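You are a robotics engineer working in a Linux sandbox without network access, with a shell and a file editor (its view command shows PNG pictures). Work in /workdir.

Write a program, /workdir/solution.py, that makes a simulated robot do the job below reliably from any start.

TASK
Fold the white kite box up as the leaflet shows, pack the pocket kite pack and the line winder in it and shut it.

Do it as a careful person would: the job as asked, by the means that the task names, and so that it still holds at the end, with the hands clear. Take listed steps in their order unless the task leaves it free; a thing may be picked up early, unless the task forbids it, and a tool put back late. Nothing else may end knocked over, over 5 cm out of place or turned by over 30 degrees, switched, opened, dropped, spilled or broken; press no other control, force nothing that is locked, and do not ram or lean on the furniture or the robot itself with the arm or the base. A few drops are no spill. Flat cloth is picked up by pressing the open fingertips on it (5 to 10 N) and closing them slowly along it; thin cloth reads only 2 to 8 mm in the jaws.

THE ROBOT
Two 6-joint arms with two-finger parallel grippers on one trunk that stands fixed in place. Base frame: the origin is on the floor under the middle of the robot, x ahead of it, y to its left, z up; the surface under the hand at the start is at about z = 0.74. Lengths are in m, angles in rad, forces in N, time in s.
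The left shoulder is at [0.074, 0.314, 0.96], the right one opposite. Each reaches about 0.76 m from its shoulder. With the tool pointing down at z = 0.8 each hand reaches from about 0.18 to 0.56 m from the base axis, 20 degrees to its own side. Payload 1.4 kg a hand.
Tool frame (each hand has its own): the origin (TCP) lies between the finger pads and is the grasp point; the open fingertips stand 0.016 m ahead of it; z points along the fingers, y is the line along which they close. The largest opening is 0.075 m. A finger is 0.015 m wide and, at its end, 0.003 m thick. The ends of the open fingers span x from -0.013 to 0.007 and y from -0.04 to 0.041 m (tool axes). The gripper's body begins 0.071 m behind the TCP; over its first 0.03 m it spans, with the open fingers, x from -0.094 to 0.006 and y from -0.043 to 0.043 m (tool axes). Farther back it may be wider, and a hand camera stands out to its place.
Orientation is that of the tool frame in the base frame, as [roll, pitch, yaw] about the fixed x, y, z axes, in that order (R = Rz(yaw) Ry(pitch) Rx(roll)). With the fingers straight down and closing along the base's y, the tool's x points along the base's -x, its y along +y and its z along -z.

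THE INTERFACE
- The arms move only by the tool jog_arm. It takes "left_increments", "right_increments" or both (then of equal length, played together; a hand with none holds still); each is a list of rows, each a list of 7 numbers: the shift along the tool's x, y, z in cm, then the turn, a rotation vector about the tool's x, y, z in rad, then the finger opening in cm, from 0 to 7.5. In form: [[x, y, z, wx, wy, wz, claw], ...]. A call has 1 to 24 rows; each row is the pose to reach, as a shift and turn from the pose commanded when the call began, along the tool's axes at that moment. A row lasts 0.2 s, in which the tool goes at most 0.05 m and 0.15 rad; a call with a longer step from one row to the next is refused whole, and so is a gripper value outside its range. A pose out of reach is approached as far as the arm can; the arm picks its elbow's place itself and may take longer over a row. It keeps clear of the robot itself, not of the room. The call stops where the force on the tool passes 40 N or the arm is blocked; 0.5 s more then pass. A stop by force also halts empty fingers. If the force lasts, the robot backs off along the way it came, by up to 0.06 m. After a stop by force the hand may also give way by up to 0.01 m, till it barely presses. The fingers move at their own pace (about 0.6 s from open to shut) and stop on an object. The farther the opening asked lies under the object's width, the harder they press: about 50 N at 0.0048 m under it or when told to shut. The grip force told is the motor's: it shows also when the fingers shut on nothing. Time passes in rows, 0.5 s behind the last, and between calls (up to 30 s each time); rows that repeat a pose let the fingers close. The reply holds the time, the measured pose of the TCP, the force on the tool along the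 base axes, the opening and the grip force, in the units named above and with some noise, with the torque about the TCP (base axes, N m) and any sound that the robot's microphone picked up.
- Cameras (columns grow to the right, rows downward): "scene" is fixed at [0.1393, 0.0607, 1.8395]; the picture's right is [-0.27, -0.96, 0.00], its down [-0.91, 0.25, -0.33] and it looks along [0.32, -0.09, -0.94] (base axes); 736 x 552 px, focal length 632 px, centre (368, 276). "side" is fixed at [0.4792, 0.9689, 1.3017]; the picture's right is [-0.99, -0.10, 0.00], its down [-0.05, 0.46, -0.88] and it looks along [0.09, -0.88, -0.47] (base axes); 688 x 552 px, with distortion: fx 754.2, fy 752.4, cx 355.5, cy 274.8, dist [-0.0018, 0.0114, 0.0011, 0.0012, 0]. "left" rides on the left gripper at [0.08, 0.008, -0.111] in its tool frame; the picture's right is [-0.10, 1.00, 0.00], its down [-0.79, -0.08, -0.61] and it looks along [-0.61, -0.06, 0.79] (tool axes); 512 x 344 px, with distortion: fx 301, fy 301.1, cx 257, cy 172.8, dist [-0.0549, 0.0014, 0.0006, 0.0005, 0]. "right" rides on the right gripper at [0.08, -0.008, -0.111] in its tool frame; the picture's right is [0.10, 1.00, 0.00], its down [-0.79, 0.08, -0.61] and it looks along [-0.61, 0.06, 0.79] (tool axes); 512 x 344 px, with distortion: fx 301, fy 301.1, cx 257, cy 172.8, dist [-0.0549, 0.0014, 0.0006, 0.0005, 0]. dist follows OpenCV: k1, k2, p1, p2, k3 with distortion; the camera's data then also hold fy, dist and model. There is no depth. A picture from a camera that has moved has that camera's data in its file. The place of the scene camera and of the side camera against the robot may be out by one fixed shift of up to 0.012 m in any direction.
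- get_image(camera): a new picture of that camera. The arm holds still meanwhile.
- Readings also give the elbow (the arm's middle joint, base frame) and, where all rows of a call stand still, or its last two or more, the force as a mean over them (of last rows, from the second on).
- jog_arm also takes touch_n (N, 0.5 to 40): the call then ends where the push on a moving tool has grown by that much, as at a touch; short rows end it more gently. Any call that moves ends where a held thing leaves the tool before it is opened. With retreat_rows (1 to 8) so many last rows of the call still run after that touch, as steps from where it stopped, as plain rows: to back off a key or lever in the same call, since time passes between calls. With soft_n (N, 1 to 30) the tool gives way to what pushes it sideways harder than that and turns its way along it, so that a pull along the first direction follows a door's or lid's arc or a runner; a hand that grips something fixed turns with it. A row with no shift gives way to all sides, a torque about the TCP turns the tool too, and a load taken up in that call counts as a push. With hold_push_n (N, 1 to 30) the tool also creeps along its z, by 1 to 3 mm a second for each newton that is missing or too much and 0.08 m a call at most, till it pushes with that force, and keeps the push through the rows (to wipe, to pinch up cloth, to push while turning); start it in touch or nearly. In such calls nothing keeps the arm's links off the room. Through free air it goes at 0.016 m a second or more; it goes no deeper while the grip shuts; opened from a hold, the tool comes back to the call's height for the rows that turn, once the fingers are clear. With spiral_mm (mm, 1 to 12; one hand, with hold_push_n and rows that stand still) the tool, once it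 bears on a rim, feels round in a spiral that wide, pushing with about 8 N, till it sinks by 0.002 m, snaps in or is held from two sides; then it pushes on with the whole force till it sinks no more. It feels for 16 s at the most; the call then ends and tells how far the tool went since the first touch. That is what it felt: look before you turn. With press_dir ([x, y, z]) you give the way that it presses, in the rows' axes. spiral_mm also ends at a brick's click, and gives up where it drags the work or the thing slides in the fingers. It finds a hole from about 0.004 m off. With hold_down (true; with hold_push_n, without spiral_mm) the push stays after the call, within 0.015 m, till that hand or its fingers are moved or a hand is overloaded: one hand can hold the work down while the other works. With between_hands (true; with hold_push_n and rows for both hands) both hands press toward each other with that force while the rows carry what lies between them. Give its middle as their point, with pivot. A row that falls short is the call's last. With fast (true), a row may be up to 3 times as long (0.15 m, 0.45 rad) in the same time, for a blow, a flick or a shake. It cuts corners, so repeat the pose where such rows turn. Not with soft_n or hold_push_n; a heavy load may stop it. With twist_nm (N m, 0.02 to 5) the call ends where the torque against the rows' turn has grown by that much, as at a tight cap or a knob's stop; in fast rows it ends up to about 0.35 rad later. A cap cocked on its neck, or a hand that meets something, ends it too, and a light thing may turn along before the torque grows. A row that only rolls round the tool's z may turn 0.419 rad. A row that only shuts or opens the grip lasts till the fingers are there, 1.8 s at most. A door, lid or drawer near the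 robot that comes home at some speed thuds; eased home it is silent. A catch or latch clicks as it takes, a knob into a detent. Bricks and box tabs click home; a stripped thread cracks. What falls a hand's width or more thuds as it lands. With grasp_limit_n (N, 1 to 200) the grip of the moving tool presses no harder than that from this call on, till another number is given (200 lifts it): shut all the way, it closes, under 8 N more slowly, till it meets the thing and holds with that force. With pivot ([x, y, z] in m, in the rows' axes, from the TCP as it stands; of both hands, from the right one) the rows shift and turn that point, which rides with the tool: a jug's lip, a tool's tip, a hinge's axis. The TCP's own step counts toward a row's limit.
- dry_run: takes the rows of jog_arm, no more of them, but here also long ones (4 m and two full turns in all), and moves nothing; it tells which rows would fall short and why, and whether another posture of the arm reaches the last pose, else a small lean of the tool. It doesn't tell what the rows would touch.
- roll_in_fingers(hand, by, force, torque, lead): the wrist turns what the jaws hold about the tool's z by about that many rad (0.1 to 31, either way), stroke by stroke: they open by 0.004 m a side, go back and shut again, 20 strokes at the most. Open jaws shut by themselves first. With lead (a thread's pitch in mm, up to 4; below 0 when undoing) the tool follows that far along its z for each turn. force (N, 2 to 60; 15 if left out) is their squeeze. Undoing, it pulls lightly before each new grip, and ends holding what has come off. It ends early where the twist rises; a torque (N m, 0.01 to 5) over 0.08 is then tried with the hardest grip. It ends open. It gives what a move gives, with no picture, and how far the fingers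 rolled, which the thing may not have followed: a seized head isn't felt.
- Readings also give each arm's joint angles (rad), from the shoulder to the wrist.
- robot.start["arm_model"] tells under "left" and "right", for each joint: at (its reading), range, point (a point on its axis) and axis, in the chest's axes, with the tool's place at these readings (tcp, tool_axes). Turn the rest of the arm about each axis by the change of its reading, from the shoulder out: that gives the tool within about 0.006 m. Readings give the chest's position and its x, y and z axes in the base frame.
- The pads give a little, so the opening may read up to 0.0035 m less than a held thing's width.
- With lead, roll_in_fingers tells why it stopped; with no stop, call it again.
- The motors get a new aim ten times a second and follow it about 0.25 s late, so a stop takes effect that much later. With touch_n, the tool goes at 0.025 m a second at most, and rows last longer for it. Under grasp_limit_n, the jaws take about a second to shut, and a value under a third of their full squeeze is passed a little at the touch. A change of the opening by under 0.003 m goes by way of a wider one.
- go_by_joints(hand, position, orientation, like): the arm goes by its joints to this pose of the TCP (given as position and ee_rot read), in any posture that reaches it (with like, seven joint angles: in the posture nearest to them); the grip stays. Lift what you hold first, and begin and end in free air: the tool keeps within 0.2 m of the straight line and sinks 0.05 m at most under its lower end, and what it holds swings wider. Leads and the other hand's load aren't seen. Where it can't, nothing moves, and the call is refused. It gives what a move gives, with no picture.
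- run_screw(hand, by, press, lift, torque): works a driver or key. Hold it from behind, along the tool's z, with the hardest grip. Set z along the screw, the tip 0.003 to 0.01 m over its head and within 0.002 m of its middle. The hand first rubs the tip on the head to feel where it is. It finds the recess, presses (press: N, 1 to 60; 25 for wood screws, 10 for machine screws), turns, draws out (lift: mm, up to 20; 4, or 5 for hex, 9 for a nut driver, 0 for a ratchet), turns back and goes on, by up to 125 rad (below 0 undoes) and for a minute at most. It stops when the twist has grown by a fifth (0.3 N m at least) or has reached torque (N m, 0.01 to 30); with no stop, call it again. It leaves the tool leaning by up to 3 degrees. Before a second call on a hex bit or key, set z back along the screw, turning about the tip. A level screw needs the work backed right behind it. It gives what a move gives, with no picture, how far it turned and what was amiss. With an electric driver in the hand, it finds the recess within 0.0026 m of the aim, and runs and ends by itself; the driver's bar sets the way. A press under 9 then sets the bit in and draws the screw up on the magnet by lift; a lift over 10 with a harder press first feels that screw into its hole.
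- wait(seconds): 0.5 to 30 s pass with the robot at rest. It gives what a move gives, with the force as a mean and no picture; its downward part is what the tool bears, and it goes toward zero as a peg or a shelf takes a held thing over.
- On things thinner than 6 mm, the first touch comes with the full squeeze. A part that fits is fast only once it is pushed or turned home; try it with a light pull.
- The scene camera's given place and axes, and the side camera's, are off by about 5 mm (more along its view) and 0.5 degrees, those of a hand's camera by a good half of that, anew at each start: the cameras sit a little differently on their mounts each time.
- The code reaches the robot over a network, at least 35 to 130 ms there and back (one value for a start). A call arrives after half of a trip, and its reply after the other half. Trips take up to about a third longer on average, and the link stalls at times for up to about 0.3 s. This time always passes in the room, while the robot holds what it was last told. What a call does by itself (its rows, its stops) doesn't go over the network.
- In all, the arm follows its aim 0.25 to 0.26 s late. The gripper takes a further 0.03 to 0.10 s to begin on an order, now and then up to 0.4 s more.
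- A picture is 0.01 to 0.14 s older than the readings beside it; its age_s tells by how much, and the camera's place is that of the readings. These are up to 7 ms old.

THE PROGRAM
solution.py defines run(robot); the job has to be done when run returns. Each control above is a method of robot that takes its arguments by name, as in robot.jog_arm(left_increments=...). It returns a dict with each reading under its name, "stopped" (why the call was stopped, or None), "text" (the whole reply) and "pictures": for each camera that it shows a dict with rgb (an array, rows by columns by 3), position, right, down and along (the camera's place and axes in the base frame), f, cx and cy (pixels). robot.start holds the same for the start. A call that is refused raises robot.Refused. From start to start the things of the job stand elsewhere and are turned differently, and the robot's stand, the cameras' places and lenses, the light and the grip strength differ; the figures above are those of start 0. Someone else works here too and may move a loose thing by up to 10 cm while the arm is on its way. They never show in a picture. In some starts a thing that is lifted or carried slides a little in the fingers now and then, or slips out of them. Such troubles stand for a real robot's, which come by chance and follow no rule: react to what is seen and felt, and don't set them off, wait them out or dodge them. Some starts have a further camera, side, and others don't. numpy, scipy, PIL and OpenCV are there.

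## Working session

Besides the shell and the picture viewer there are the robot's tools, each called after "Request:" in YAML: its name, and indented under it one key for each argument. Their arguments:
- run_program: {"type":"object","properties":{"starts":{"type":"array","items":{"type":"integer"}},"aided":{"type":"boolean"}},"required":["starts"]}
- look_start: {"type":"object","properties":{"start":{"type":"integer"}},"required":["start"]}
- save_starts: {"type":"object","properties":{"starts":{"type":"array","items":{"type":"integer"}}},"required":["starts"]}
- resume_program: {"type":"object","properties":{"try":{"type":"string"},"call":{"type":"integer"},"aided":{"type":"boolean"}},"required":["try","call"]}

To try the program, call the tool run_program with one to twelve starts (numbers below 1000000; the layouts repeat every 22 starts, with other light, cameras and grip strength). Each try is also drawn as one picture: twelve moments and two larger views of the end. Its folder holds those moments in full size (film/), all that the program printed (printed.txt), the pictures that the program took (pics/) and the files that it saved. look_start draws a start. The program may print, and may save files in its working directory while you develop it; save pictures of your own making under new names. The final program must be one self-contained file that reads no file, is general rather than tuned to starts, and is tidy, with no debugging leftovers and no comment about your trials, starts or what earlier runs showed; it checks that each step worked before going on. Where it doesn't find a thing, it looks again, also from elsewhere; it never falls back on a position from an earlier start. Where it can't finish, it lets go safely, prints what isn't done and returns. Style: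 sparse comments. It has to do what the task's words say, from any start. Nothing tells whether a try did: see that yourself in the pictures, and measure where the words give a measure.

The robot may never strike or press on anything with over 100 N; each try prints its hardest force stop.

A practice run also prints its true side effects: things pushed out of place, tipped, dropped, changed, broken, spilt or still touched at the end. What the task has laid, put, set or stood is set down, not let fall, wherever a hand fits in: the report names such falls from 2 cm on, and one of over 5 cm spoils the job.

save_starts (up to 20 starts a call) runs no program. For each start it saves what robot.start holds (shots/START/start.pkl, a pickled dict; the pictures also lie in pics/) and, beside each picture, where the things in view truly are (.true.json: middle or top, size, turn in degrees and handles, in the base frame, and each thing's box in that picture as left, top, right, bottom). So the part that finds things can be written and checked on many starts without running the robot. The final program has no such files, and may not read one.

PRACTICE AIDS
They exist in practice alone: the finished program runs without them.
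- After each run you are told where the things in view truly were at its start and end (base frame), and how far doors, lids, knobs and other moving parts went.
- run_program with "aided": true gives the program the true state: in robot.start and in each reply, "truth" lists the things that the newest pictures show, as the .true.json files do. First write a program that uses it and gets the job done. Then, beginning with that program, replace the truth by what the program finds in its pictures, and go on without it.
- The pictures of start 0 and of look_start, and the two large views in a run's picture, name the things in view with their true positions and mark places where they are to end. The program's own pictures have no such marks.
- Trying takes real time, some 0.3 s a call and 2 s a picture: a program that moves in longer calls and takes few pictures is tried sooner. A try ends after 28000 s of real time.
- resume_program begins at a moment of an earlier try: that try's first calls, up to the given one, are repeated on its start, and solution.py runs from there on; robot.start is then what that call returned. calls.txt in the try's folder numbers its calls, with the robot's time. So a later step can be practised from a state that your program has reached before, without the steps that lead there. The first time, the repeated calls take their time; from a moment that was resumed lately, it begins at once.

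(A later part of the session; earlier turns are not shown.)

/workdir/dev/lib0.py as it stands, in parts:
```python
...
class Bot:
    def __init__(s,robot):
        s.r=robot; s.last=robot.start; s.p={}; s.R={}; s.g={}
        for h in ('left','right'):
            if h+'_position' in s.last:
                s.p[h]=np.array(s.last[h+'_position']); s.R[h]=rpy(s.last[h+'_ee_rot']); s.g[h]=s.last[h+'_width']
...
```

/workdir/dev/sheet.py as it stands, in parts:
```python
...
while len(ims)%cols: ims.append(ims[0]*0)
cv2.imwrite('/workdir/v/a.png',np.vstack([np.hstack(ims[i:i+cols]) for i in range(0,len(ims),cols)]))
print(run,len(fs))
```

```bash
cd /workdir; cat > dev/a_geo.py <<'EOF'
import numpy as np
import cv2
from scipy.spatial.transform import Rotation

# Lengths are in mm. Box frame: u along the box, v toward the lid, z up from the table.
HANDS = ("left", "right")
SIDE = {"left": 1, "right": -1}
EX, EY, EZ = np.eye(3)


def vec(*a):
    return np.array(a, float)


def unit(v):
    v = np.asarray(v, float)
    return v / np.linalg.norm(v)


def wrap(a):
    return (a + 180.0) % 360.0 - 180.0


def sind(a):
    return np.sin(np.radians(a))


def cosd(a):
    return np.cos(np.radians(a))


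def heading(v):
    return np.degrees(np.arctan2(v[1], v[0]))


def rotvec(v):
    return cv2.Rodrigues(np.asarray(v, float))[0]


def turn(axis, degrees):
    return rotvec(np.asarray(axis, float) * np.radians(degrees))


def log_rot(R):
    return Rotation.from_matrix(R).as_rotvec()


def pose(R=None, p=(0, 0, 0)):
    T = np.eye(4)
    if R is not None:
        T[:3, :3] = R
    T[:3, 3] = p
    return T


def inverse(T):
    return pose(T[:3, :3].T, -T[:3, :3].T @ T[:3, 3])


def apply(T, points):
    return np.asarray(points, float) @ T[:3, :3].T + T[:3, 3]


def about(point, axis, degrees):
    R = turn(axis, degrees)
    return pose(R, point - R @ point)


def blend(A, B, s):
    R = A[:3, :3] @ rotvec(s * log_rot(A[:3, :3].T @ B[:3, :3]))
    return pose(R, A[:3, 3] + s * (B[:3, 3] - A[:3, 3]))


def frame(z, x):
    z = unit(z)
    x = np.asarray(x, float)
    x = unit(x - z * (x @ z))
    return np.column_stack([x, np.cross(z, x), z])


class Kinematics:
    """Forward and inverse kinematics of one arm, from robot.start["arm_model"]."""
    JOINTS = [0, 1, 3, 4, 5, 6]

    def __init__(self, start, hand):
        model = start["arm_model"][hand]
        chest = 1000 * np.array(start["chest position"])
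        self.side = SIDE[hand]
        self.range = np.array(model["range"])[self.JOINTS]
        self.points, self.axes = [], []
        T = np.eye(4)
        for j in self.JOINTS:
            point, axis = 1000 * np.array(model["point"][j]) + chest, unit(model["axis"][j])
            self.points.append(apply(T, point))
            self.axes.append(np.round(T[:3, :3] @ axis))
            T = T @ about(point, axis, -np.degrees(model["at"][j]))
        home = T @ pose(np.array(model["tool_axes"]).T, 1000 * np.array(model["tcp"]) + chest)
        self.home = pose(np.round(home[:3, :3]), home[:3, 3])
        self.wrist = vec(self.points[5][0], self.points[4][1], self.points[4][2])
        self.wrist_in_tool = apply(inverse(self.home), self.wrist)

    def links(self, q):
        T, out = np.eye(4), []
        for point, axis, angle in zip(self.points, self.axes, q):
            T = T @ about(point, axis, np.degrees(angle))
            out.append(T)
        return out

    def tool(self, q):
        return self.links(q)[-1] @ self.home

    def solve(self, T):
        """Joint angles of the elbow-up posture and their least distance to a limit (rad)."""
        base, shoulder, elbow, pitch = self.points[:4]
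        w = apply(T, self.wrist_in_tool) - vec(base[0], base[1], shoulder[2])
        yaw = np.arctan2(w[1], w[0])
        R = rotvec(-yaw * EZ) @ T[:3, :3]
        q5 = np.arccos(np.clip(-self.side * R[1, 2], -1, 1))
        slope = np.arctan2(R[0, 2], R[2, 2]) % (2 * np.pi)
        rest = (rotvec(slope * EY) @ rotvec(q5 * self.axes[4])).T @ R @ self.home[:3, :3].T
        q6 = np.arctan2(rest[0, 2], rest[0, 0])
        upper, fore, last = elbow - shoulder, pitch - elbow, self.wrist[2] - pitch[2]
        r = np.hypot(w[0], w[1]) - (shoulder[0] - base[0]) - last * np.sin(slope)
        h = w[2] - last * np.cos(slope)
        a, b = upper[2], np.hypot(fore[0], fore[2])
        c = (r * r + h * h - a * a - b * b) / (2 * a * b)
        bend = np.arccos(np.clip(c, -1, 1))
        q2 = np.arctan2(r, h) - np.arctan2(b * np.sin(bend), a + b * np.cos(bend))
        q3 = bend - np.arctan2(fore[0], fore[2])
        q = vec(yaw * self.axes[0][2], q2, q3, slope - q2 - q3, q5, q6)
        stretch = bend - 0.25 if c < 1 else -0.25 - (c - 1)
        return q, min(np.min(q - self.range[:, 0]), np.min(self.range[:, 1] - q), stretch)


class Picture:
    def __init__(self, data):
        self.rgb = np.asarray(data["rgb"], np.uint8)
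        R = frame(data["along"], data["right"])
        self.T = pose(R, 1000 * np.array(data["position"]))
        self.f = vec(data["f"], data.get("fy", data["f"]))
        self.centre = vec(data["cx"], data["cy"]) - 0.5
        self.dist = np.array(data.get("dist", np.zeros(5)), float)
        self.size = self.rgb.shape[1::-1]

    def pixels(self, local):
        """Pixels of points given in the camera's own frame."""
        xy = local[..., :2] / np.maximum(local[..., 2:], 1.0)
        k1, k2, p1, p2, k3 = self.dist
        x, y = xy[..., 0], xy[..., 1]
        r2 = np.minimum(x * x + y * y, 2.0)
        gain = 1 + r2 * (k1 + r2 * (k2 + r2 * k3))
        out = np.stack([x * gain + 2 * p1 * x * y + p2 * (r2 + 2 * x * x),
                        y * gain + p1 * (r2 + 2 * y * y) + 2 * p2 * x * y], -1)
        return out * self.f + self.centre

    def project(self, points, T=None):
        return self.pixels(apply(inverse(self.T if T is None else T), points))

    def rays(self, pixels):
        K = np.array([[self.f[0], 0, self.centre[0]], [0, self.f[1], self.centre[1]], [0, 0, 1]])
        xy = cv2.undistortPoints(np.asarray(pixels, float).reshape(-1, 1, 2), K, self.dist)[:, 0]
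        return np.column_stack([xy, np.ones(len(xy))])

    def on_plane(self, pixels, z, T=None):
        T = self.T if T is None else T
        d = self.rays(pixels) @ T[:3, :3].T
        return T[:3, 3] + d * ((z - T[2, 3]) / d[:, 2:])
EOF
python3 - <<'EOF'
import pickle,json
exec(open('/workdir/dev/a_geo.py').read())
np.set_printoptions(precision=3,suppress=True,linewidth=150)
st,data=pickle.load(open('/workdir/runs/010_start11/data.pkl','rb'))
K={h:Kinematics(st,h) for h in HANDS}
for h,r,p in data[::8]:
    q=np.array(r[h+'_joint angles'])[Kinematics.JOINTS]
    T=pose(Rotation.from_euler('xyz',r[h+'_ee_rot']).as_matrix(),1000*np.array(r[h+'_position']))
    D=inverse(T)@K[h].tool(q)
    print(h,D[:3,3],log_rot(D[:3,:3]),K[h].solve(T)[0]-q,K[h].solve(T)[1])
a=cv2.imread('/workdir/runs/003_start11/pics/005_left.png');b=cv2.imread('/workdir/runs/003_start11/pics/014_left.png')
o=[]
for im in (a,b):
    im=cv2.resize(im[110:],None,fx=3,fy=3,interpolation=cv2.INTER_CUBIC); im=(255*(im/255.)**.6).astype('u1')
    for x in range(0,512,50): cv2.putText(im,str(x),(x*3,12),0,.5,(0,0,255),1); cv2.line(im,(x*3,0),(x*3,20),(0,0,255))
    for y in range(150,344,50): cv2.putText(im,str(y),(0,(y-110)*3),0,.5,(0,0,255),1); cv2.line(im,(0,(y-110)*3),(20,(y-110)*3),(0,0,255))
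    o.append(im)
cv2.imwrite('/workdir/v/a.png',np.vstack(o))
EOF
```

```text
left [ 0.162 -0.375 -0.467] [ 0.002 -0.001  0.002] [-0.001  0.001  0.     0.001 -0.     0.001] 0.3968502680435033
left [-0.175 -0.067 -0.762] [-0.001 -0.     0.001] [-0.001  0.002 -0.001 -0.     0.     0.   ] 0.09619431641080767
left [ 0.203 -0.117  0.017] [-0.    -0.     0.001] [-0.     0.003 -0.006  0.003 -0.     0.   ] 0.047511124276595984
right [-0.068 -0.815 -0.355] [-0.    -0.001  0.002] [ 0.001 -0.003  0.009 -0.005  0.001 -0.001] 0.18904249135272216
right [0.431 0.421 0.134] [-0.001 -0.002  0.   ] [-0.001 -0.001  0.001  0.001 -0.002 -0.002] 0.2957139623134679
```

View /workdir/v/a.png

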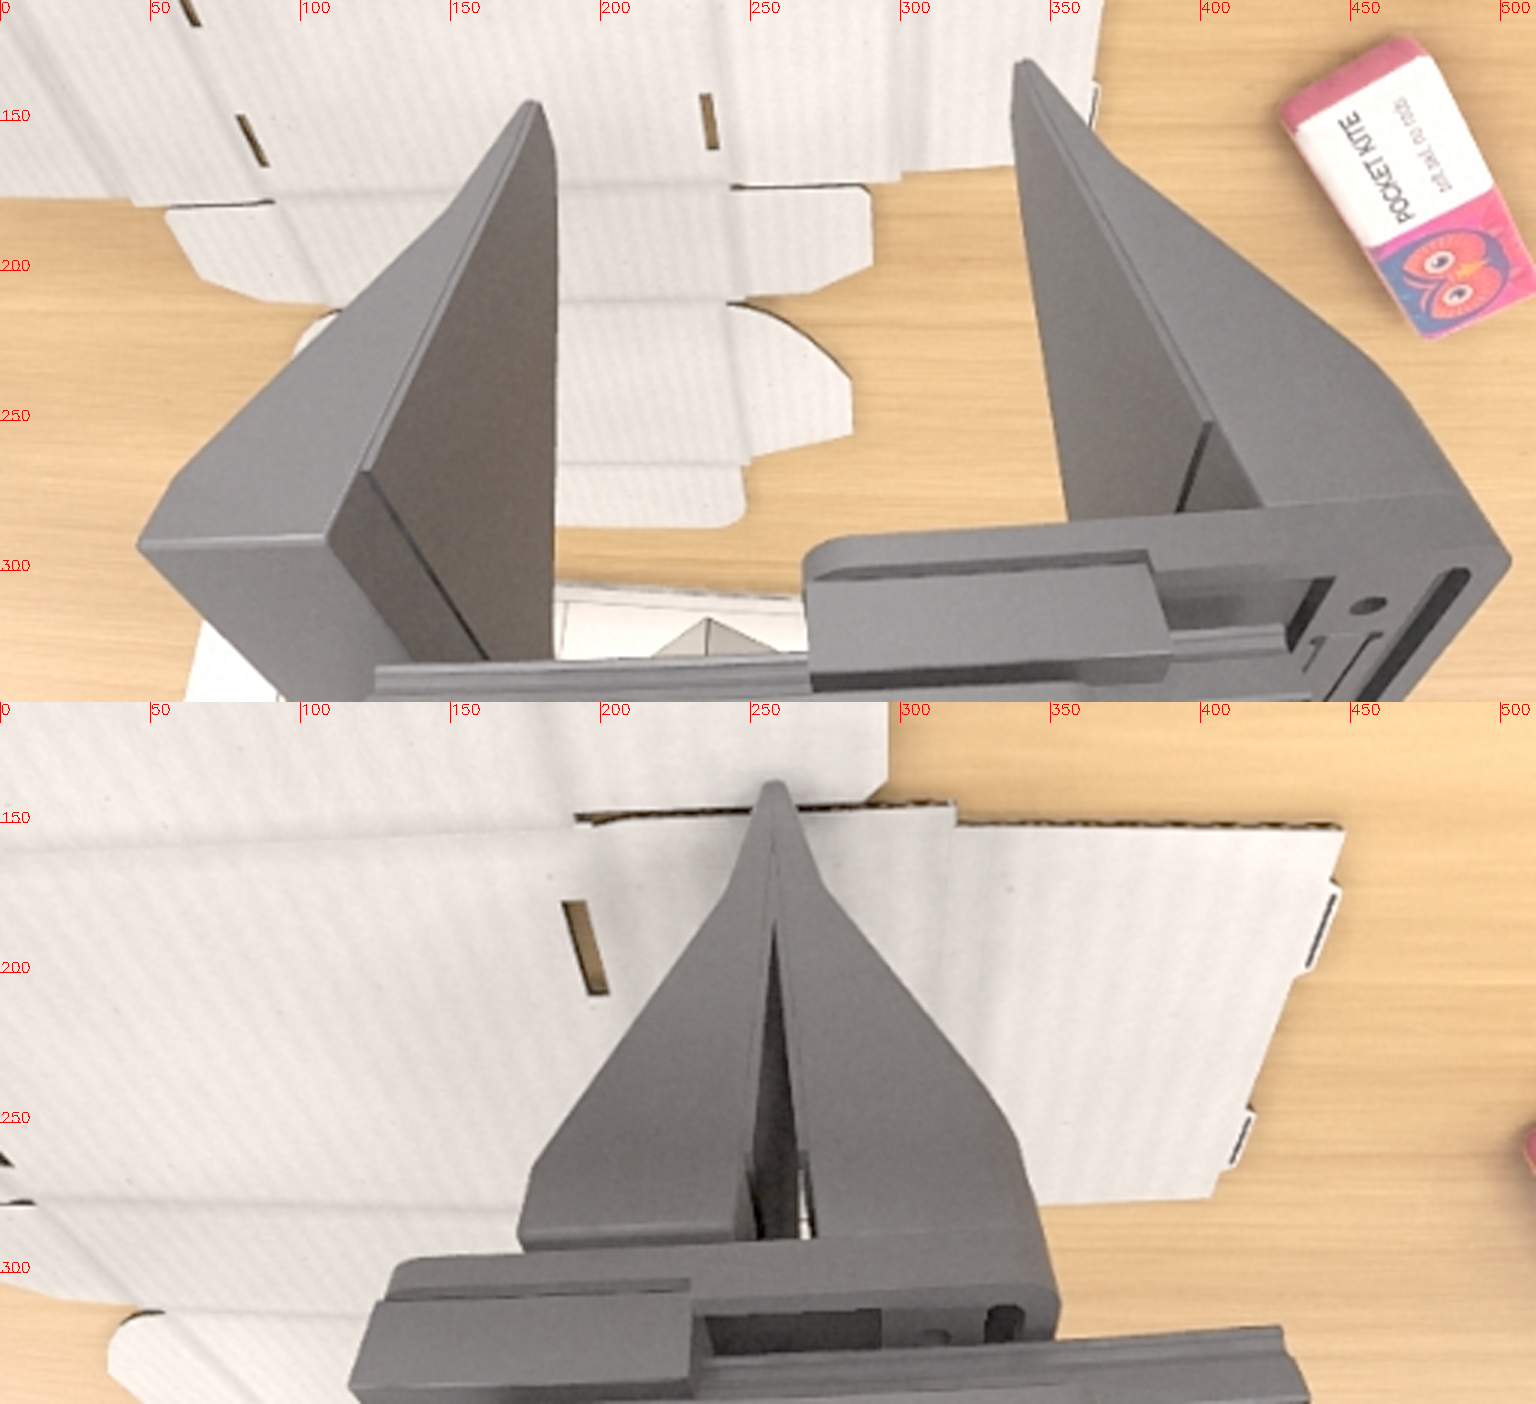

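```bash
cd /workdir; python3 - <<'EOF'
import pickle,json
exec(open('/workdir/dev/a_geo.py').read())
np.set_printoptions(precision=1,suppress=True,linewidth=150)
st,data=pickle.load(open('/workdir/runs/010_start11/data.pkl','rb'))
P=Picture(st['pictures']['left']); T=pose(Rotation.from_euler('xyz',st['left_ee_rot']).as_matrix(),1000*np.array(st['left_position']))
C=inverse(T)@P.T
for n,s,a,b in (('tip',1,(1025,60),(779,781)),('knee',1,(1117,157),(825,888)),('bulge',1,(1385,372),(1015,1135)),('base',1,(1463,490),(1040,1228)),('carr',1,(1511,560),(1061,1305)),('pad',1,(1210,423),(803,1152)),('tip',-1,(532,101),(770,782)),('baseo',-1,(138,545),(518,1237)),('basei',-1,(328,538),(737,1228)),('carr2',1,(805,555),(392,1272))):
    d=P.rays([((a[0]+.5)/3-.5,(a[1]+.5)/3+109.5),((b[0]+.5)/3-.5,(b[1]-702+.5)/3+109.5)])@C[:3,:3].T
    t=np.linalg.lstsq(np.column_stack([d[0],-d[1]]),s*37.5*EY,rcond=None)[0]
    print(n,C[:3,3]+t[1]*d[1],(t[0]*d[0]-t[1]*d[1]-s*37.5*EY))
for a in ((556,158),(558,300),(553,655),(545,110)):
    d=P.rays([((a[0]+.5)/3-.5,(a[1]+.5)/3+109.5)])[0]@C[:3,:3].T
    print(a,C[:3,3]+d*(-37.5-C[1,3])/d[1])
EOF
```

```text
tip [8.8 1.4 7.6] [-0.1 -0.  -0.1]
knee [  8.5   7.2 -19.7] [ 0.7 -0.   0.5]
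bulge [  4.7  24.1 -57. ] [ 1.9 -0.3  2.7]
base [  6.3  23.9 -68.3] [ 0.2 -0.   0.3]
carr [  6.3  24.  -75.3] [ 0.3 -0.   0.6]
pad [  9.4   3.3 -60.9] [ 0. -0.  0.]
tip [ 8.9 -0.   7.4] [-0.1  0.  -0. ]
baseo [  9.  -22.5 -68.1] [0.1 0.  0.1]
basei [  9.8  -2.6 -68.7] [0.2 0.  0.4]
carr2 [  7.3 -34.4 -70.1] [-0.1 -0.  -0.1]
(556, 158) [ -4.5 -37.5  10.4]
(558, 300) [-20.  -37.5  -7.7]
(553, 655) [-49.5 -37.5 -51.5]
(545, 110) [  4.2 -37.5  11.9]
```

```bash
cd /workdir; cat > dev/b_model.py <<'EOF'


HALF = 1.5
TABLE = 740.0


def mirrored(half):
    return half + [(-u, v) for u, v in reversed(half)]


def make_panels():
    """name: (parent, point on the crease, crease axis, outline in the flat blank)."""
    notch = [(7.8, -107.5), (11, -115.3)]
    corner = [(76, 225), (76, 254), (74, 263), (69, 271), (62, 275.3), (55, 276.5)]
    panels = {
        "base": (None, None, None, mirrored([(93.3, -56.5), (93.3, 56.5)])),
        "front": ("base", (0, -56.5), -EX, mirrored([(2, -104.4)] + notch + [(90, -115.3), (90, -56.5)])),
        "back": ("base", (0, 56.5), EX, mirrored([(90, 56.5), (90, 115.4)])),
        "lid": ("back", (0, 115.4), EX, mirrored([(82, 115.4), (82, 225)])),
        "tuck": ("lid", (0, 225), EX, mirrored(corner)),
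    }
    ear = [(90, 59.5), (138, 59.5), (141.7, 63), (141.7, 97), (116.5, 111), (90, 113.6)]
    wing = [(82, 117.2), (90, 119), (103, 127.5), (115, 141), (131.3, 165), (131.3, 200), (82, 217)]
    for s in (1, -1):
        for name, parent, u, outline in (
                ("front ear", "front", 90, [(u, -v) for u, v in ear]),
                ("back ear", "back", 90, ear),
                ("wing", "lid", 82, wing),
                ("outer", "base", 93.3, [(93.3, -57.7), (152.3, -57.7), (152.3, 57.7), (93.3, 57.7)]),
                ("top", ("outer", s), 152.3, [(152.3, -54.3), (159.1, -54.3), (159.1, 54.3), (152.3, 54.3)]),
                ("inner", ("top", s), 159.1, [(159.1, -54), (215.5, -50.5), (215.5, 50.5), (159.1, 54)])):
            panels[name, s] = (parent, (s * u, 0), -s * EY, [(s * a, b) for a, b in outline])
    return panels


PANELS = make_panels()
NAMES = list(PANELS)
OUTLINES = [np.array(PANELS[n][3], float) for n in NAMES]
SLOTS = [np.array([(s * u, t * v) for u, v in ((84, 18), (88.3, 18), (88.3, 41), (84, 41))])
         for s in (1, -1) for t in (1, -1)]


def panel_poses(angles):
    """Pose of each panel's mid-plane in the box frame; points keep their flat (u, v, 0)."""
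    out = {"base": pose(None, (0, 0, HALF))}
    for name in NAMES[1:]:
        parent, point, axis, _ = PANELS[name]
        angle = angles.get(name, 0.0)
        out[name] = out[parent] @ about(vec(*point, 0), axis, angle) if angle else out[parent]
    return out


def inside(outline, points):
    a, b = outline, np.roll(outline, -1, 0)
    x, y = points[:, :1], points[:, 1:2]
    dy = np.where(a[:, 1] == b[:, 1], 1e-9, b[:, 1] - a[:, 1])
    cross = ((a[:, 1] > y) != (b[:, 1] > y)) & (x < a[:, 0] + (y - a[:, 1]) * (b[:, 0] - a[:, 0]) / dy)
    return cross.sum(1) % 2 == 1


def make_rim(spacing=3.5):
    """Points along every panel's border: panel, place, outward normal, panel across a crease."""
    rows = []
    for i, outline in list(enumerate(OUTLINES)) + [(0, slot) for slot in SLOTS]:
        hole = outline is not OUTLINES[i]
        for a, b in zip(outline, np.roll(outline, -1, 0)):
            count = int(np.linalg.norm(b - a) / spacing)
            normal = unit([b[1] - a[1], a[0] - b[0]])
            if inside(outline, np.array([(a + b) / 2 + 0.2 * normal]))[0] != hole:
                normal = -normal
            for k in range(count):
                p = a + (b - a) * (k + 0.5) / count
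                across = [j for j, o in enumerate(OUTLINES) if j != i and inside(o, np.array([p + 0.3 * normal]))[0]]
                rows.append((i, *p, *normal, across[0] if across else -1, hole))
    rows = np.array(rows)
    flat = np.zeros((len(rows), 1))
    return (rows[:, 0].astype(int), np.hstack([rows[:, 1:3], flat]), np.hstack([rows[:, 3:5], flat]),
            rows[:, 5].astype(int), rows[:, 6] > 0)


RIM_PANEL, RIM_POINT, RIM_NORMAL, RIM_ACROSS, RIM_SLOT = make_rim()


def first_hit(poses, origin, points):
    """Panel that each ray from origin through points meets first, and where (1 = at the point)."""
    reach, which = np.full(len(points), np.inf), np.full(len(points), -1)
    for i, T in enumerate(poses):
        back = inverse(T)
        o = apply(back, origin)
        d = apply(back, points) - o
        t = (np.sign(o[2]) * HALF - o[2]) / np.where(np.abs(d[:, 2]) < 1e-6, 1e-6, d[:, 2])
        hit = (t > 0) & (t < reach) & inside(OUTLINES[i], o[:2] + t[:, None] * d[:, :2])
        reach[hit], which[hit] = t[hit], i
    return which, reach


def cuboid(xs, ys, zs):
    return np.array([(x, y, z) for x in xs for y in ys for z in zs], float)


def gripper_hulls(width):
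    """Convex parts of the gripper in the tool frame."""
    tip, knee = cuboid((-7, 8), (0, 3), (15,)), cuboid((-30, 9), (0, 7.5), (-20,))
    bulge, root = cuboid((-58, 9), (0, 24), (-57,)), cuboid((-94, 9), (0, 24), (-76,))
    hulls = [cuboid((-94, 7), (-45, 45), (-70, -100))]
    for s in (1, -1):
        for part in ((tip, knee), (knee, bulge), (bulge, root)):
            hulls.append((np.vstack(part) + vec(0, width / 2, 0)) * vec(1, s, 1))
    return hulls
EOF
cat > dev/c_fit.py <<'EOF'


def sample(image, pixels):
    shape = pixels.shape[:-1]
    grid = pixels.reshape(shape[0], -1, 2).astype(np.float32)
    return cv2.remap(image, grid, None, cv2.INTER_LINEAR, borderMode=cv2.BORDER_REPLICATE).reshape(shape)


def paint_hull(mask, picture, local):
    local = local[local[:, 2] > 15]
    if len(local) > 2:
        px = np.clip(picture.pixels(local), -3000, 3000).astype(np.int32)
        cv2.fillConvexPoly(mask, cv2.convexHull(px), 1)


def colour_maps(picture):
    """Adds the maps that the fits use: brightness, and card (+1) against wood (-1)."""
    rgb = cv2.GaussianBlur(picture.rgb.astype(np.float32), (0, 0), 0.7)
    r, g, b = cv2.split(rgb)
    ratio = (b + 2) / (r + 2)
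    bright = b > 0.45 * np.percentile(b, 97)
    picture.blue = np.log(b + 25)
    picture.wood = (ratio < 0.66) & (g > 0.5 * r) & (g < 0.93 * r) & (g > b * 1.15) & (r > 45)
    picture.card = (ratio > 0.72) & (np.abs(g - (r + b) / 2) < 0.08 * g) & bright
    picture.hidden = np.zeros(b.shape, np.uint8)
EOF
cat > dev/t_cal.py <<'EOF'
import pickle,sys,time
for f in ('a_geo','b_model','c_fit'): exec(open(f'/workdir/dev/{f}.py').read())
from scipy.optimize import least_squares
np.set_printoptions(precision=1,suppress=True,linewidth=170)
def reading(r,h): return pose(Rotation.from_euler('xyz',r[h+'_ee_rot']).as_matrix(),1000*np.array(r[h+'_position']))
def fit(P,Tb,Tt):
    sel=RIM_ACROSS<0
    X=apply(Tb,RIM_POINT[sel]+vec(0,0,3)); N=RIM_NORMAL[sel]@Tb[:3,:3].T; slot=RIM_SLOT[sel]
    for hl in gripper_hulls(0): paint_hull(P.hidden,P,apply(inverse(P.T)@Tt,hl))
    P.hidden=cv2.dilate(P.hidden,np.ones((9,9),'u1'))
    M=(P.card.astype('f4')-P.wood)*(1-P.hidden); M=cv2.GaussianBlur(M,(0,0),2); M[[0,-1]]=0; M[:,[0,-1]]=0
    a=apply(inverse(P.T),np.vstack([(X-4*N)[~slot][::2],(X+4*N)[~slot][::2]])); n=len(a)//2
    G=np.radians([(i,j,k) for i in np.arange(-9,9.1,1) for j in np.arange(-9,9.1,1) for k in (-6,-3,0,3,6)])
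    Rs=Rotation.from_rotvec(G).as_matrix()
    v=sample(M,P.pixels(a@Rs)); sc=v[:,:n].sum(1)-v[:,n:].sum(1)
    T=P.T@pose(Rs[sc.argmax()])
    for rng in (14,10,6,4,3,3):
        px=P.project(X,T); nn=P.project(X+N,T)-px; tt=P.project(X+np.cross(N,EZ),T)-px
        m=np.column_stack([tt[:,1],-tt[:,0]]); m/=np.linalg.norm(m,axis=1)[:,None]; m*=np.sign((m*nn).sum(1))[:,None]
        s=np.arange(-rng-1,rng+1.01,.5); line=px[:,None]+s[None,:,None]*m[:,None]
        ok=(sample(P.hidden.astype('f4'),line).max(1)==0)&(line.min((1,2))>2)&(line[...,0].max(1)<P.size[0]-3)&(line[...,1].max(1)<P.size[1]-3)
        B=np.exp(sample(P.blue,line)); g=(B[:,:-4]-B[:,4:])/B.max(1)[:,None]; s2=s[2:-2]
        k=(g*(1-.3*(s2/rng)**2)).argmax(1); k=np.clip(k,1,len(s2)-2); I=np.arange(len(k))
        d=s2[k]+.25*(g[I,k+1]-g[I,k-1])/np.maximum(2*g[I,k]-g[I,k+1]-g[I,k-1],1e-3).clip(1e-3); ok&=g[I,k]>.15
        d=np.clip(d,s2[k]-.5,s2[k]+.5)
        tgt=px+d[:,None]*m
        mk=lambda x: P.T@pose(rotvec(x[:3]/100),x[3:])
        D=inverse(P.T)@T; x0=np.r_[log_rot(D[:3,:3])*100,D[:3,3]]
        r=least_squares(lambda x:np.r_[((P.project(X[ok],mk(x))-tgt[ok])*m[ok]).sum(1),x/50],x0,loss='cauchy',f_scale=rng/5)
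        T=mk(r.x)
    cov=np.linalg.inv(r.jac.T@r.jac)
    return T,int((np.abs(r.fun[:-6])<1).sum()),int(ok.sum()),np.median(np.abs(r.fun[:-6])) if ok.sum() else 9,cov,X
if __name__=='__main__':
  for run in sys.argv[1:]:
    st,data=pickle.load(open(f'/workdir/runs/{run}/data.pkl','rb'))
    t=[x for x in st['truth'] if x['name']=='white kite box'][0]
    Tb=pose(turn(EZ,t['yaw']),(t['centre'][0]*1000,t['centre'][1]*1000,740)); out=[];ims=[]
    for h,r,p in data:
        P=Picture(p); colour_maps(P); Tt=reading(r,h)
        T,n,m,med,cov,X=fit(P,Tb,Tt)
        Ttrue=T@inverse(P.T)@Tt
        out.append((h,r,P.T,T,n,m,med,cov))
        if len(out)%4==0: print(h,n,m,round(med,2),'dp',Ttrue[:3,3]-Tt[:3,3],'dr',np.degrees(log_rot(Tt[:3,:3].T@Ttrue[:3,:3])),np.sqrt(np.diag(cov))[3:])
        im=P.rgb[...,::-1].copy(); im[P.hidden>0]//=2
        for x in P.project(X,T): cv2.circle(im,tuple(np.round(x*8).astype(int).tolist()),8,(0,0,255),-1,cv2.LINE_AA,3)
        ims.append(im)
    pickle.dump((st,out),open(f'/workdir/runs/{run}/fit.pkl','wb'))
  ims=ims[::7]; cv2.imwrite('/workdir/v/a.png',np.vstack([np.hstack(ims[:3]),np.hstack(ims[3:6])]))
EOF
time python3 dev/t_cal.py 010_start11 010_start17
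```

```text
left 143 146 0.21 dp [ -4.1   9.5 -12.6] dr [ 1.7 -2.2 -3.2] [1.4 1.1 1.2]
left 177 182 0.22 dp [ 5.5  3.2 -3.5] dr [ 0.6  2.9 -3. ] [1.7 2.9 0.7]
left 293 305 0.19 dp [-1.1 -0.9 -4.9] dr [ 2.5 -1.  -2.9] [1.  0.8 0.3]
left 139 149 0.2 dp [ 4.2  4.3 -7.2] dr [ 1.4  3.  -2.7] [1.7 2.1 0.9]
left 463 468 0.26 dp [ 0.3 -3.2 -5.2] dr [ 2.6 -0.9 -2.8] [0.5 0.7 0.3]
right 207 237 0.39 dp [ 5.   5.  -2.3] dr [-0.9  2.2 -4.6] [0.7 0.9 0.3]
right 366 375 0.22 dp [ 7.9  0.7 -4.5] dr [ 2.1  1.5 -4.4] [0.4 0.5 0.2]
right 338 357 0.26 dp [ 5.2 -8.  -7. ] dr [ 2.4  0.1 -4.5] [0.6 0.6 0.3]
right 261 282 0.25 dp [ 2.9 -2.5 -6.9] dr [ 2.5  0.  -4.3] [0.7 0.5 0.5]
right 201 205 0.19 dp [ 7.2  5.7 -4.4] dr [-0.9  2.  -4.7] [1.  1.2 0.2]
left 144 147 0.16 dp [2.5 1.5 0.9] dr [-0.2  0.3 -0.5] [2.1 1.1 1.8]
left 425 436 0.24 dp [-2.8  3.5  0.7] dr [-0.   0.2  0. ] [0.4 0.4 0.2]
left 293 303 0.18 dp [-4.4 -1.   1.7] dr [ 0.  -0.6 -0.1] [0.5 0.4 0.3]
left 266 267 0.23 dp [-2.4  4.5 -0.1] dr [-0.1  0.2 -0.1] [1.  1.7 0.7]
left 189 202 0.22 dp [-5.  -0.2  1.1] dr [ 0.1 -0.4 -0.1] [0.9 1.7 0.5]
right 292 303 0.22 dp [-0.5 -4.4  5.7] dr [-1.   1.8  0.7] [0.6 0.7 0.3]
right 347 355 0.24 dp [-4.5 -2.1  4.5] dr [-0.3  2.   0.3] [0.5 0.5 0.2]
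right 227 250 0.28 dp [-3.1 -4.6  0.3] dr [ 2.  -0.2  0.6] [0.7 0.4 0.3]
right 322 338 0.25 dp [ 1.6 -0.3  6.6] dr [0.1 2.  0.7] [1.  1.2 0.4]
right 154 159 0.21 dp [ 3.7 -3.7  3.5] dr [ 0.7 -1.2  0.8] [2.3 2.2 0.7]
real	0m16.343s
user	0m15.041s
sys	0m1.857s
```

View /workdir/v/a.png

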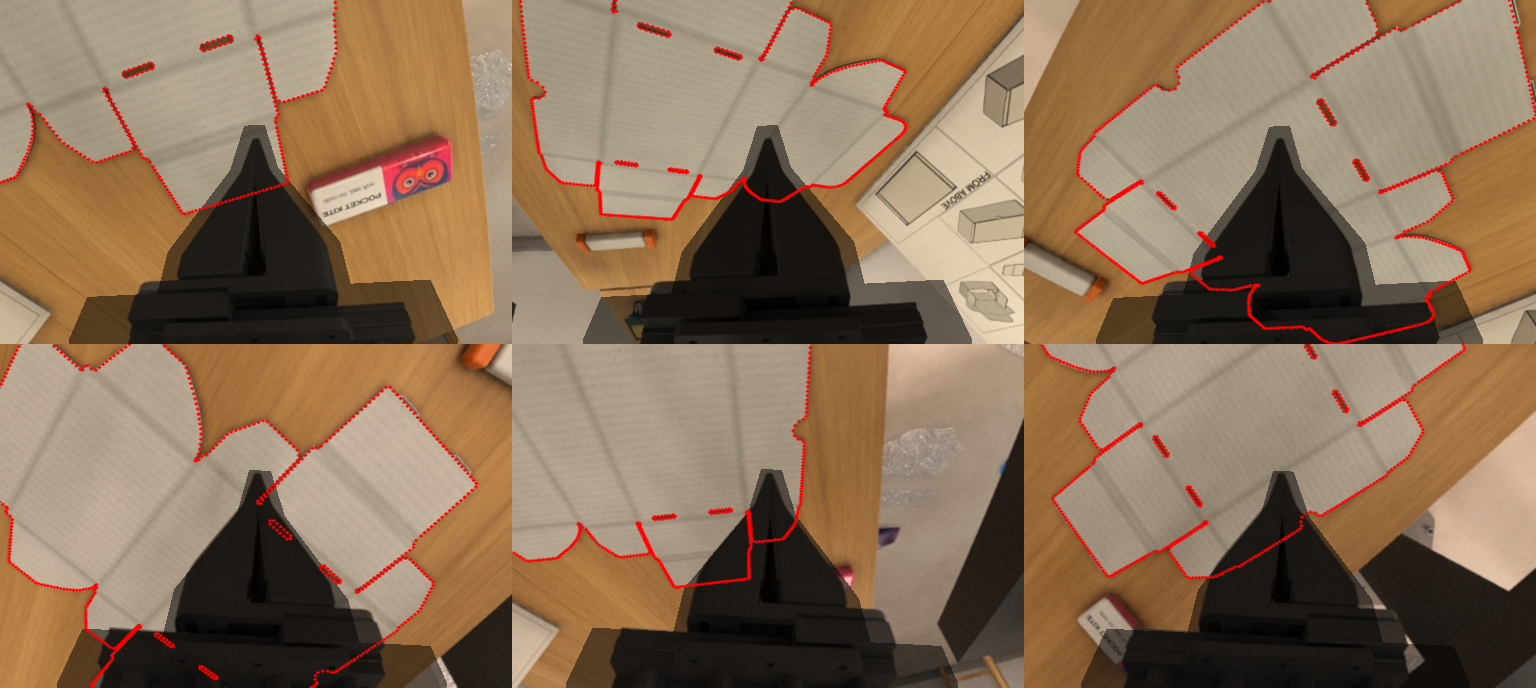

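```bash
cd /workdir; cat > dev/t_cal2.py <<'EOF'
import pickle,sys,time
for f in ('a_geo',): exec(open(f'/workdir/dev/{f}.py').read())
from scipy.optimize import least_squares
np.set_printoptions(precision=2,suppress=True,linewidth=170)
def reading(r,h): return pose(Rotation.from_euler('xyz',r[h+'_ee_rot']).as_matrix(),1000*np.array(r[h+'_position']))
def torque(K,q):
    L=K.links(q); T=L[-1]@K.home
    ms=[(1,1.47,(K.points[1]+K.points[2])/2),(2,0.98,(K.points[2]+K.points[3])/2),(3,.47,K.wrist+vec(-20,0,-20)),(4,.4,K.wrist),(5,.7,apply(K.home,(-40,0,-90)))]
    tau=np.zeros(6)
    for j in range(6):
        a=L[j][:3,:3]@K.axes[j]; p=apply(L[j],K.points[j])
        for i,m,c in ms:
            if i>=j: tau[j]+=a@np.cross(apply(L[i],c)-p,-EZ*m*9.81)/1000
    return tau
for run in sys.argv[1:]:
    st,out=pickle.load(open(f'/workdir/runs/{run}/fit.pkl','rb'))
    for h in HANDS:
        K=Kinematics(st,h)
        D=[o for o in out if o[0]==h and o[4]>100 and o[6]<.35]
        Q=[np.array(o[1][h+'_joint angles'])[K.JOINTS] for o in D]; TAU=[torque(K,q) for q in Q]
        F=[inverse(K.tool(q))@o[2] for q,o in zip(Q,D)]
        Ls=[np.linalg.cholesky(np.linalg.inv(o[7]*.1+np.diag([.1**2]*3+[.3**2]*3))).T for o in D]
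        for mode in (0,1,2,3):
            def res(x,raw=False):
                rr=[]
                B=pose(None,(x[12],x[13],0))@about(vec(430,80,740),EZ,x[14])
                for q,tau,f,o,L in zip(Q,TAU,F,D,Ls):
                    dq=x[:6].copy()
                    if mode in(1,3): dq+=x[15:21]*tau
                    if mode>=2: dq+=x[21:27]*np.tanh(tau/.05)
                    T=K.tool(q+np.radians(dq))@f@pose(rotvec(np.radians(x[6:9])),x[9:12])
                    E=inverse(B@o[3])@T
                    if raw:
                        tipc=apply(inverse(f),(0,0,16)); rr.append(apply(T,tipc)-apply(B@o[3],tipc))
                    else: rr.append(L@np.r_[log_rot(E[:3,:3])*100,E[:3,3]])
                if raw: return np.array(rr)
                return np.r_[np.concatenate(rr),x[:6]/3,x[6:9]/.3,x[9:12]/3,x[12:15]/.4,x[15:]/2]
            r=least_squares(res,np.zeros(27),loss='soft_l1')
            print(run,h,len(D),mode,'cost %.0f'%r.cost,'tip rms',res(r.x,True).std(0),'off',r.x[:6],'cam',r.x[6:12])
            if mode: print('      comp',r.x[15:21],'lash',r.x[21:])
print(np.array(TAU)[:6])
EOF
python3 dev/t_cal2.py 010_start11 010_start17
```

```text
010_start11 left 20 0 cost 256 tip rms [1.02 1.33 1.26] off [-1.59 -0.01  1.07 -0.67 -2.66  2.45] cam [-0.06 -0.06 -0.06 -1.39 -0.82  2.84]
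010_start11 left 20 1 cost 183 tip rms [0.68 0.98 1.02] off [-1.66 -0.88 -0.51 -0.1  -2.75  2.38] cam [-0.08 -0.03 -0.02 -1.24 -2.66  5.5 ]
      comp [-0.    0.06  0.25  0.62  0.71  3.55] lash [0. 0. 0. 0. 0. 0.]
010_start11 left 20 2 cost 211 tip rms [0.73 1.16 1.23] off [-1.63 -0.09  0.49 -0.19 -2.72  2.49] cam [-0.16 -0.09 -0.07 -1.23 -2.46  4.76]
      comp [ 0. -0. -0. -0. -0. -0.] lash [ 0.   -0.04  0.22  0.27  0.08  0.47]
010_start11 left 20 3 cost 180 tip rms [0.68 0.94 1.02] off [-1.65 -0.62 -0.38 -0.07 -2.76  2.42] cam [-0.11 -0.03 -0.02 -1.2  -2.7   5.44]
      comp [0.   0.06 0.26 0.57 0.78 0.02] lash [-0.   -0.27 -0.17  0.01 -0.04  0.66]
010_start11 right 19 0 cost 257 tip rms [1.19 1.58 1.19] off [ 0.07  1.07 -0.95  1.31  1.84 -4.42] cam [ 0.03 -0.22 -0.18 -1.17  1.1   2.17]
010_start11 right 19 1 cost 222 tip rms [0.88 1.51 1.21] off [ 0.06  0.23 -0.25  1.39  1.87 -4.4 ] cam [-0.08 -0.11 -0.1  -1.54 -0.66  4.26]
      comp [-0.    0.05 -0.15  0.94  1.08 -0.68] lash [0. 0. 0. 0. 0. 0.]
010_start11 right 19 2 cost 238 tip rms [1.09 1.69 1.23] off [ 0.06  0.72 -0.77  1.28  1.81 -4.6 ] cam [ 0.02 -0.15 -0.12 -1.39  0.59  3.29]
      comp [ 0. -0. -0. -0.  0.  0.] lash [ 0.    0.32 -0.34  0.27  0.16 -0.31]
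010_start11 right 19 3 cost 211 tip rms [0.8  1.55 1.25] off [ 0.06  0.1   0.09  1.22  1.9  -4.48] cam [-0.01 -0.1  -0.09 -1.5  -0.2   3.94]
      comp [-0.    0.06 -0.23  0.87 -1.17 -0.02] lash [-0.    0.04  0.04  0.09  0.39 -0.43]
010_start17 left 20 0 cost 214 tip rms [0.83 1.3  1.07] off [ 0.14  0.11  0.84 -1.07  0.57  0.29] cam [-0.23 -0.31 -0.22  0.2  -0.51 -6.83]
010_start17 left 20 1 cost 168 tip rms [0.72 1.05 0.95] off [ 0.1  -0.75 -0.54 -0.84  0.46  0.24] cam [-0.19 -0.23 -0.18  0.26 -1.94 -4.43]
      comp [-0.    0.04  0.26  0.48  0.55  0.2 ] lash [0. 0. 0. 0. 0. 0.]
010_start17 left 20 2 cost 181 tip rms [0.79 1.18 1.12] off [ 0.1  -0.06  0.52 -0.97  0.52  0.25] cam [-0.23 -0.3  -0.22  0.27 -1.35 -5.27]
      comp [ 0. -0.  0. -0.  0. -0.] lash [-0.   -0.03  0.23  0.27  0.05  0.39]
010_start17 left 20 3 cost 164 tip rms [0.69 1.07 0.93] off [ 0.1  -0.53 -0.3  -0.87  0.45  0.22] cam [-0.19 -0.23 -0.18  0.29 -1.92 -4.52]
      comp [0.   0.05 0.24 0.24 0.29 0.02] lash [ 0.   -0.23 -0.13  0.14  0.02  0.15]
010_start17 right 19 0 cost 205 tip rms [1.03 1.15 0.63] off [0.2  0.34 0.37 0.44 1.88 1.03] cam [ 0.01  0.    0.01  0.4   5.22 -7.37]
010_start17 right 19 1 cost 151 tip rms [0.76 1.19 0.68] off [ 0.11  0.11 -0.97  0.67  1.9   0.82] cam [ 0.09  0.05  0.05  0.29  3.73 -5.49]
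      comp [-0.    0.    0.2   0.56  0.85 -0.87] lash [0. 0. 0. 0. 0. 0.]
010_start17 right 19 2 cost 167 tip rms [0.86 1.15 0.69] off [0.07 0.19 0.09 0.5  1.89 0.79] cam [-0.01  0.06  0.04  0.6   4.3  -6.34]
      comp [-0.  0.  0.  0.  0. -0.] lash [0.   0.08 0.04 0.31 0.12 0.18]
010_start17 right 19 3 cost 140 tip rms [0.69 1.12 0.64] off [ 0.09 -0.02 -0.53  0.56  1.87  0.79] cam [ 0.09  0.04  0.04  0.34  3.77 -5.44]
      comp [-0.    0.01  0.18  0.43 -0.03 -0.02] lash [ 0.   -0.01 -0.23  0.15  0.18 -0.19]
[[ 0.   11.44  4.8  -0.28 -0.19  0.01]
 [ 0.   11.81  5.57  0.76  0.01  0.01]
 [ 0.   10.8   5.28  0.35 -0.04  0.  ]
 [ 0.    8.26  4.56  0.04 -0.27  0.  ]
 [ 0.   12.8   5.12  0.14  0.2  -0.01]
 [ 0.   10.84  5.08  0.06  0.02 -0.  ]]
```

```bash
cd /workdir
cat > dev/d_robot.py <<'EOF'


FINGERTIP = 15.0
SAG = np.radians([0, 0.04, 0.22, 0.6, 0.7, 0])


class Trouble(Exception):
    pass


class Arm:
    """One arm: its command, its readings and the errors between readings and true pose."""

    def __init__(self, start, hand):
        self.hand, self.side = hand, SIDE[hand]
        self.kin = Kinematics(start, hand)
        self.offsets = np.zeros(6)
        self.mount = np.eye(4)
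        self.read(start)
        self.command, self.aim, self.opening = self.reading, self.reading, self.width

    def read(self, reply):
        R = Rotation.from_euler("xyz", reply[self.hand + "_ee_rot"]).as_matrix()
        self.reading = pose(R, 1000 * np.array(reply[self.hand + "_position"]))
        self.joints = np.array(reply[self.hand + "_joint angles"])[Kinematics.JOINTS]
        self.width = 1000 * reply[self.hand + "_width"]
        self.force = np.array(reply[self.hand + "_force"])

    def sag(self, q):
        kin, links = self.kin, self.kin.links(q)
        masses = ((1, 1.47, (kin.points[1] + kin.points[2]) / 2), (2, 0.98, (kin.points[2] + kin.points[3]) / 2),
                  (3, 0.47, kin.wrist - vec(20, 0, 20)), (4, 0.4, kin.wrist), (5, 0.7, apply(kin.home, (-40, 0, -90))))
        torque = np.zeros(6)
        for j in range(1, 5):
            moment = sum(m * (apply(links[i], c) - apply(links[j], kin.points[j])) for i, m, c in masses if i >= j)
            axis = links[j][:3, :3] @ kin.axes[j]
            torque[j] = 0.00981 * (axis[1] * moment[0] - axis[0] * moment[1])
        return SAG * torque

    def correction(self, q, offsets=None):
        errors = self.sag(q) + (self.offsets if offsets is None else offsets)
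        return self.kin.tool(q + errors) @ inverse(self.kin.tool(q))

    @property
    def pose(self):
        return self.correction(self.joints) @ self.reading

    def joints_for(self, T):
        q = self.kin.solve(T)[0]
        return q - self.offsets - self.sag(q)

    def margin(self, T):
        return self.kin.solve(self.kin.tool(self.joints_for(T)))[1] if self.kin.solve(T)[1] > -0.05 else self.kin.solve(T)[1]

    def command_for(self, T):
        return self.kin.tool(self.joints_for(T))


class Rig:
    """Moves the hands along true poses."""

    def __init__(self, robot):
        self.robot = robot
        self.arms = {hand: Arm(robot.start, hand) for hand in HANDS}
        self.clicks = 0

    def note(self, reply):
        for arm in self.arms.values():
            arm.read(reply)
        self.reply = reply
        self.clicks += reply["text"].count("click")
        return reply

    def swing(self, arm, T):
        command = arm.command_for(T)
        angles = Rotation.from_matrix(command[:3, :3]).as_euler("xyz")
        self.note(self.robot.go_by_joints(hand=arm.hand, position=(command[:3, 3] / 1000).tolist(),
                                          orientation=angles.tolist()))
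        arm.command, arm.aim = command, T

    def move(self, paths, speed=100.0, rest=0, **options):
        """paths: {arm: [pose or (pose, opening), ...]}, played together. speed is in mm/s."""
        rows = {arm: [] for arm in paths}
        now = {arm: (arm.aim, arm.opening) for arm in paths}
        for i in range(max(len(path) for path in paths.values())):
            goal, count = {}, 1
            for arm, path in paths.items():
                step = path[min(i, len(path) - 1)]
                T, opening = step if isinstance(step, tuple) else (step, now[arm][1])
                goal[arm] = (now[arm][0] if T is None else T, opening)
                D = inverse(now[arm][0]) @ goal[arm][0]
                count = max(count, np.linalg.norm(D[:3, 3]) / (0.2 * speed),
                            np.linalg.norm(log_rot(D[:3, :3])) / min(0.13, 0.04 + speed / 1000))
            count = int(np.ceil(count - 1e-3))
            for arm in paths:
                (A, a), (B, b) = now[arm], goal[arm]
                rows[arm] += [(blend(A, B, k / count), a + (b - a) * k / count) for k in range(1, count + 1)]
            now = goal
        for arm in paths:
            rows[arm] += rows[arm][-1:] * rest
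            worst = min(arm.margin(T) for T, _ in rows[arm])
            if worst < 0:
                print("out of reach", arm.hand, round(worst, 2))
        return self.play(rows, **options)

    def play(self, rows, **options):
        for first in range(0, len(next(iter(rows.values()))), 24):
            call, ends = dict(options), {}
            for arm, path in rows.items():
                back, call[arm.hand + "_increments"] = inverse(arm.command), []
                for T, opening in path[first:first + 24]:
                    ends[arm] = (arm.command_for(T), T, opening)
                    D = back @ ends[arm][0]
                    row = [*(D[:3, 3] / 10), *log_rot(D[:3, :3]), np.clip(opening, 0, 75) / 10]
                    call[arm.hand + "_increments"].append([float(x) for x in row])
            reply = self.note(self.robot.jog_arm(**call))
            for arm in rows:
                arm.command, arm.aim, arm.opening = ends[arm]
            if reply["stopped"]:
                for arm in rows:
                    arm.command, arm.aim = arm.reading, arm.pose
                return False
        return True
EOF
cat > dev/x_dev.py <<'EOF'

import pickle, os
np.set_printoptions(precision=1,suppress=True,linewidth=160)
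_note=Rig.note
def note(self,reply):
    ex=[l[:230] for l in reply['text'].split('\n') if l and not l.startswith(('left_','right_','time','chest','stops so','left joints','right joints'))]
    if ex: print('  NOTE',ex)
    return _note(self,reply)
Rig.note=note
def short(n):
    return ''.join(w[0] for w in n.split()[3:]).replace('llw','lwg').replace('rlw','rwg')
def snap(rig,*cams,tag=''):
    ang={}
    for c in cams:
        r=rig.robot.get_image(camera=c)
        t=r.get('truth') or []
        ang.update({short(x['name']):round(x['now']) for x in t if 'now' in x and abs(x['now'])>1.5})
    b=[x for x in t if x['name']=='white kite box']
    print('  ',tag,' '.join(f'{k}={v}' for k,v in sorted(ang.items())),*[(round(x['centre'][0]*1000),round(x['centre'][1]*1000),round(x['centre'][2]*1000-741.5),x['yaw'],x['tilt']) for x in b])
    if b: return pose(turn(EZ,b[0]['yaw']),(b[0]['centre'][0]*1000,b[0]['centre'][1]*1000,740))
def show(arm,B,tag=''):
    t=lambda T: apply(inverse(B)@T,(0,0,FINGERTIP))
    print(tag,arm.hand[0],'tip',t(arm.pose),'aim',t(arm.aim),'F',B[:3,:3].T@arm.force,'w',round(arm.width,1))
CAL={11:{'left':[-1.66,-.88,-.51,-.1,-2.75,2.38],'right':[.06,.23,-1.9,1.39,1.87,-4.4]},17:{'left':[.1,-.75,-.54,-.84,.46,.24],'right':[.11,.11,-.97,.67,1.9,.82]}}
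EOF
cat > dev/t_cal3.py <<'EOF'
import pickle,sys,time
for f in ('a_geo','d_robot'): exec(open(f'/workdir/dev/{f}.py').read())
from scipy.optimize import least_squares
np.set_printoptions(precision=2,suppress=True,linewidth=170)
for run in sys.argv[1:]:
    st,out=pickle.load(open(f'/workdir/runs/{run}/fit.pkl','rb'))
    for h in HANDS:
        A=Arm(st,h); D=[o for o in out if o[0]==h and o[4]>100 and o[6]<.35]
        Q=[]
        for o in D: A.read(o[1]); Q.append(A.joints)
        Ls=[np.linalg.cholesky(np.linalg.inv(o[7]*.1+np.diag([.1**2]*3+[.3**2]*3))).T for o in D]
        def res(x):
            rr=[]
            for q,o,L in zip(Q,D,Ls):
                E=inverse(o[3])@A.correction(q,np.radians(x[:6]))@o[2]@pose(rotvec(np.radians(x[6:9])),x[9:12])
                rr.append(L@np.r_[log_rot(E[:3,:3])*100,E[:3,3]])
            return np.r_[np.concatenate(rr),x[:6]/3,x[6:9]/.3,x[9:12]/3]
        r=least_squares(res,np.zeros(12),loss='soft_l1'); print(run,h,round(r.cost),r.x[:6].round(2).tolist(),r.x[6:])
EOF
python3 dev/t_cal3.py 010_start11 010_start17
```

```text
010_start11 left 307 [-1.53, -0.32, -0.62, -0.2, -2.59, 1.47] [ 0.01 -0.12 -0.05 -1.27 -0.21  4.45]
010_start11 right 297 [0.36, 1.0, -3.69, 2.04, 1.94, -4.03] [ 0.1  -0.1  -0.12 -1.43 -1.    5.86]
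010_start17 left 169 [0.1, -0.67, -0.47, -0.77, 0.46, 0.19] [-0.19 -0.24 -0.19  0.33 -2.1  -4.15]
010_start17 right 189 [0.18, 0.24, -2.1, 1.03, 1.87, 0.83] [ 0.18  0.02  0.05  0.11  3.56 -4.99]
```

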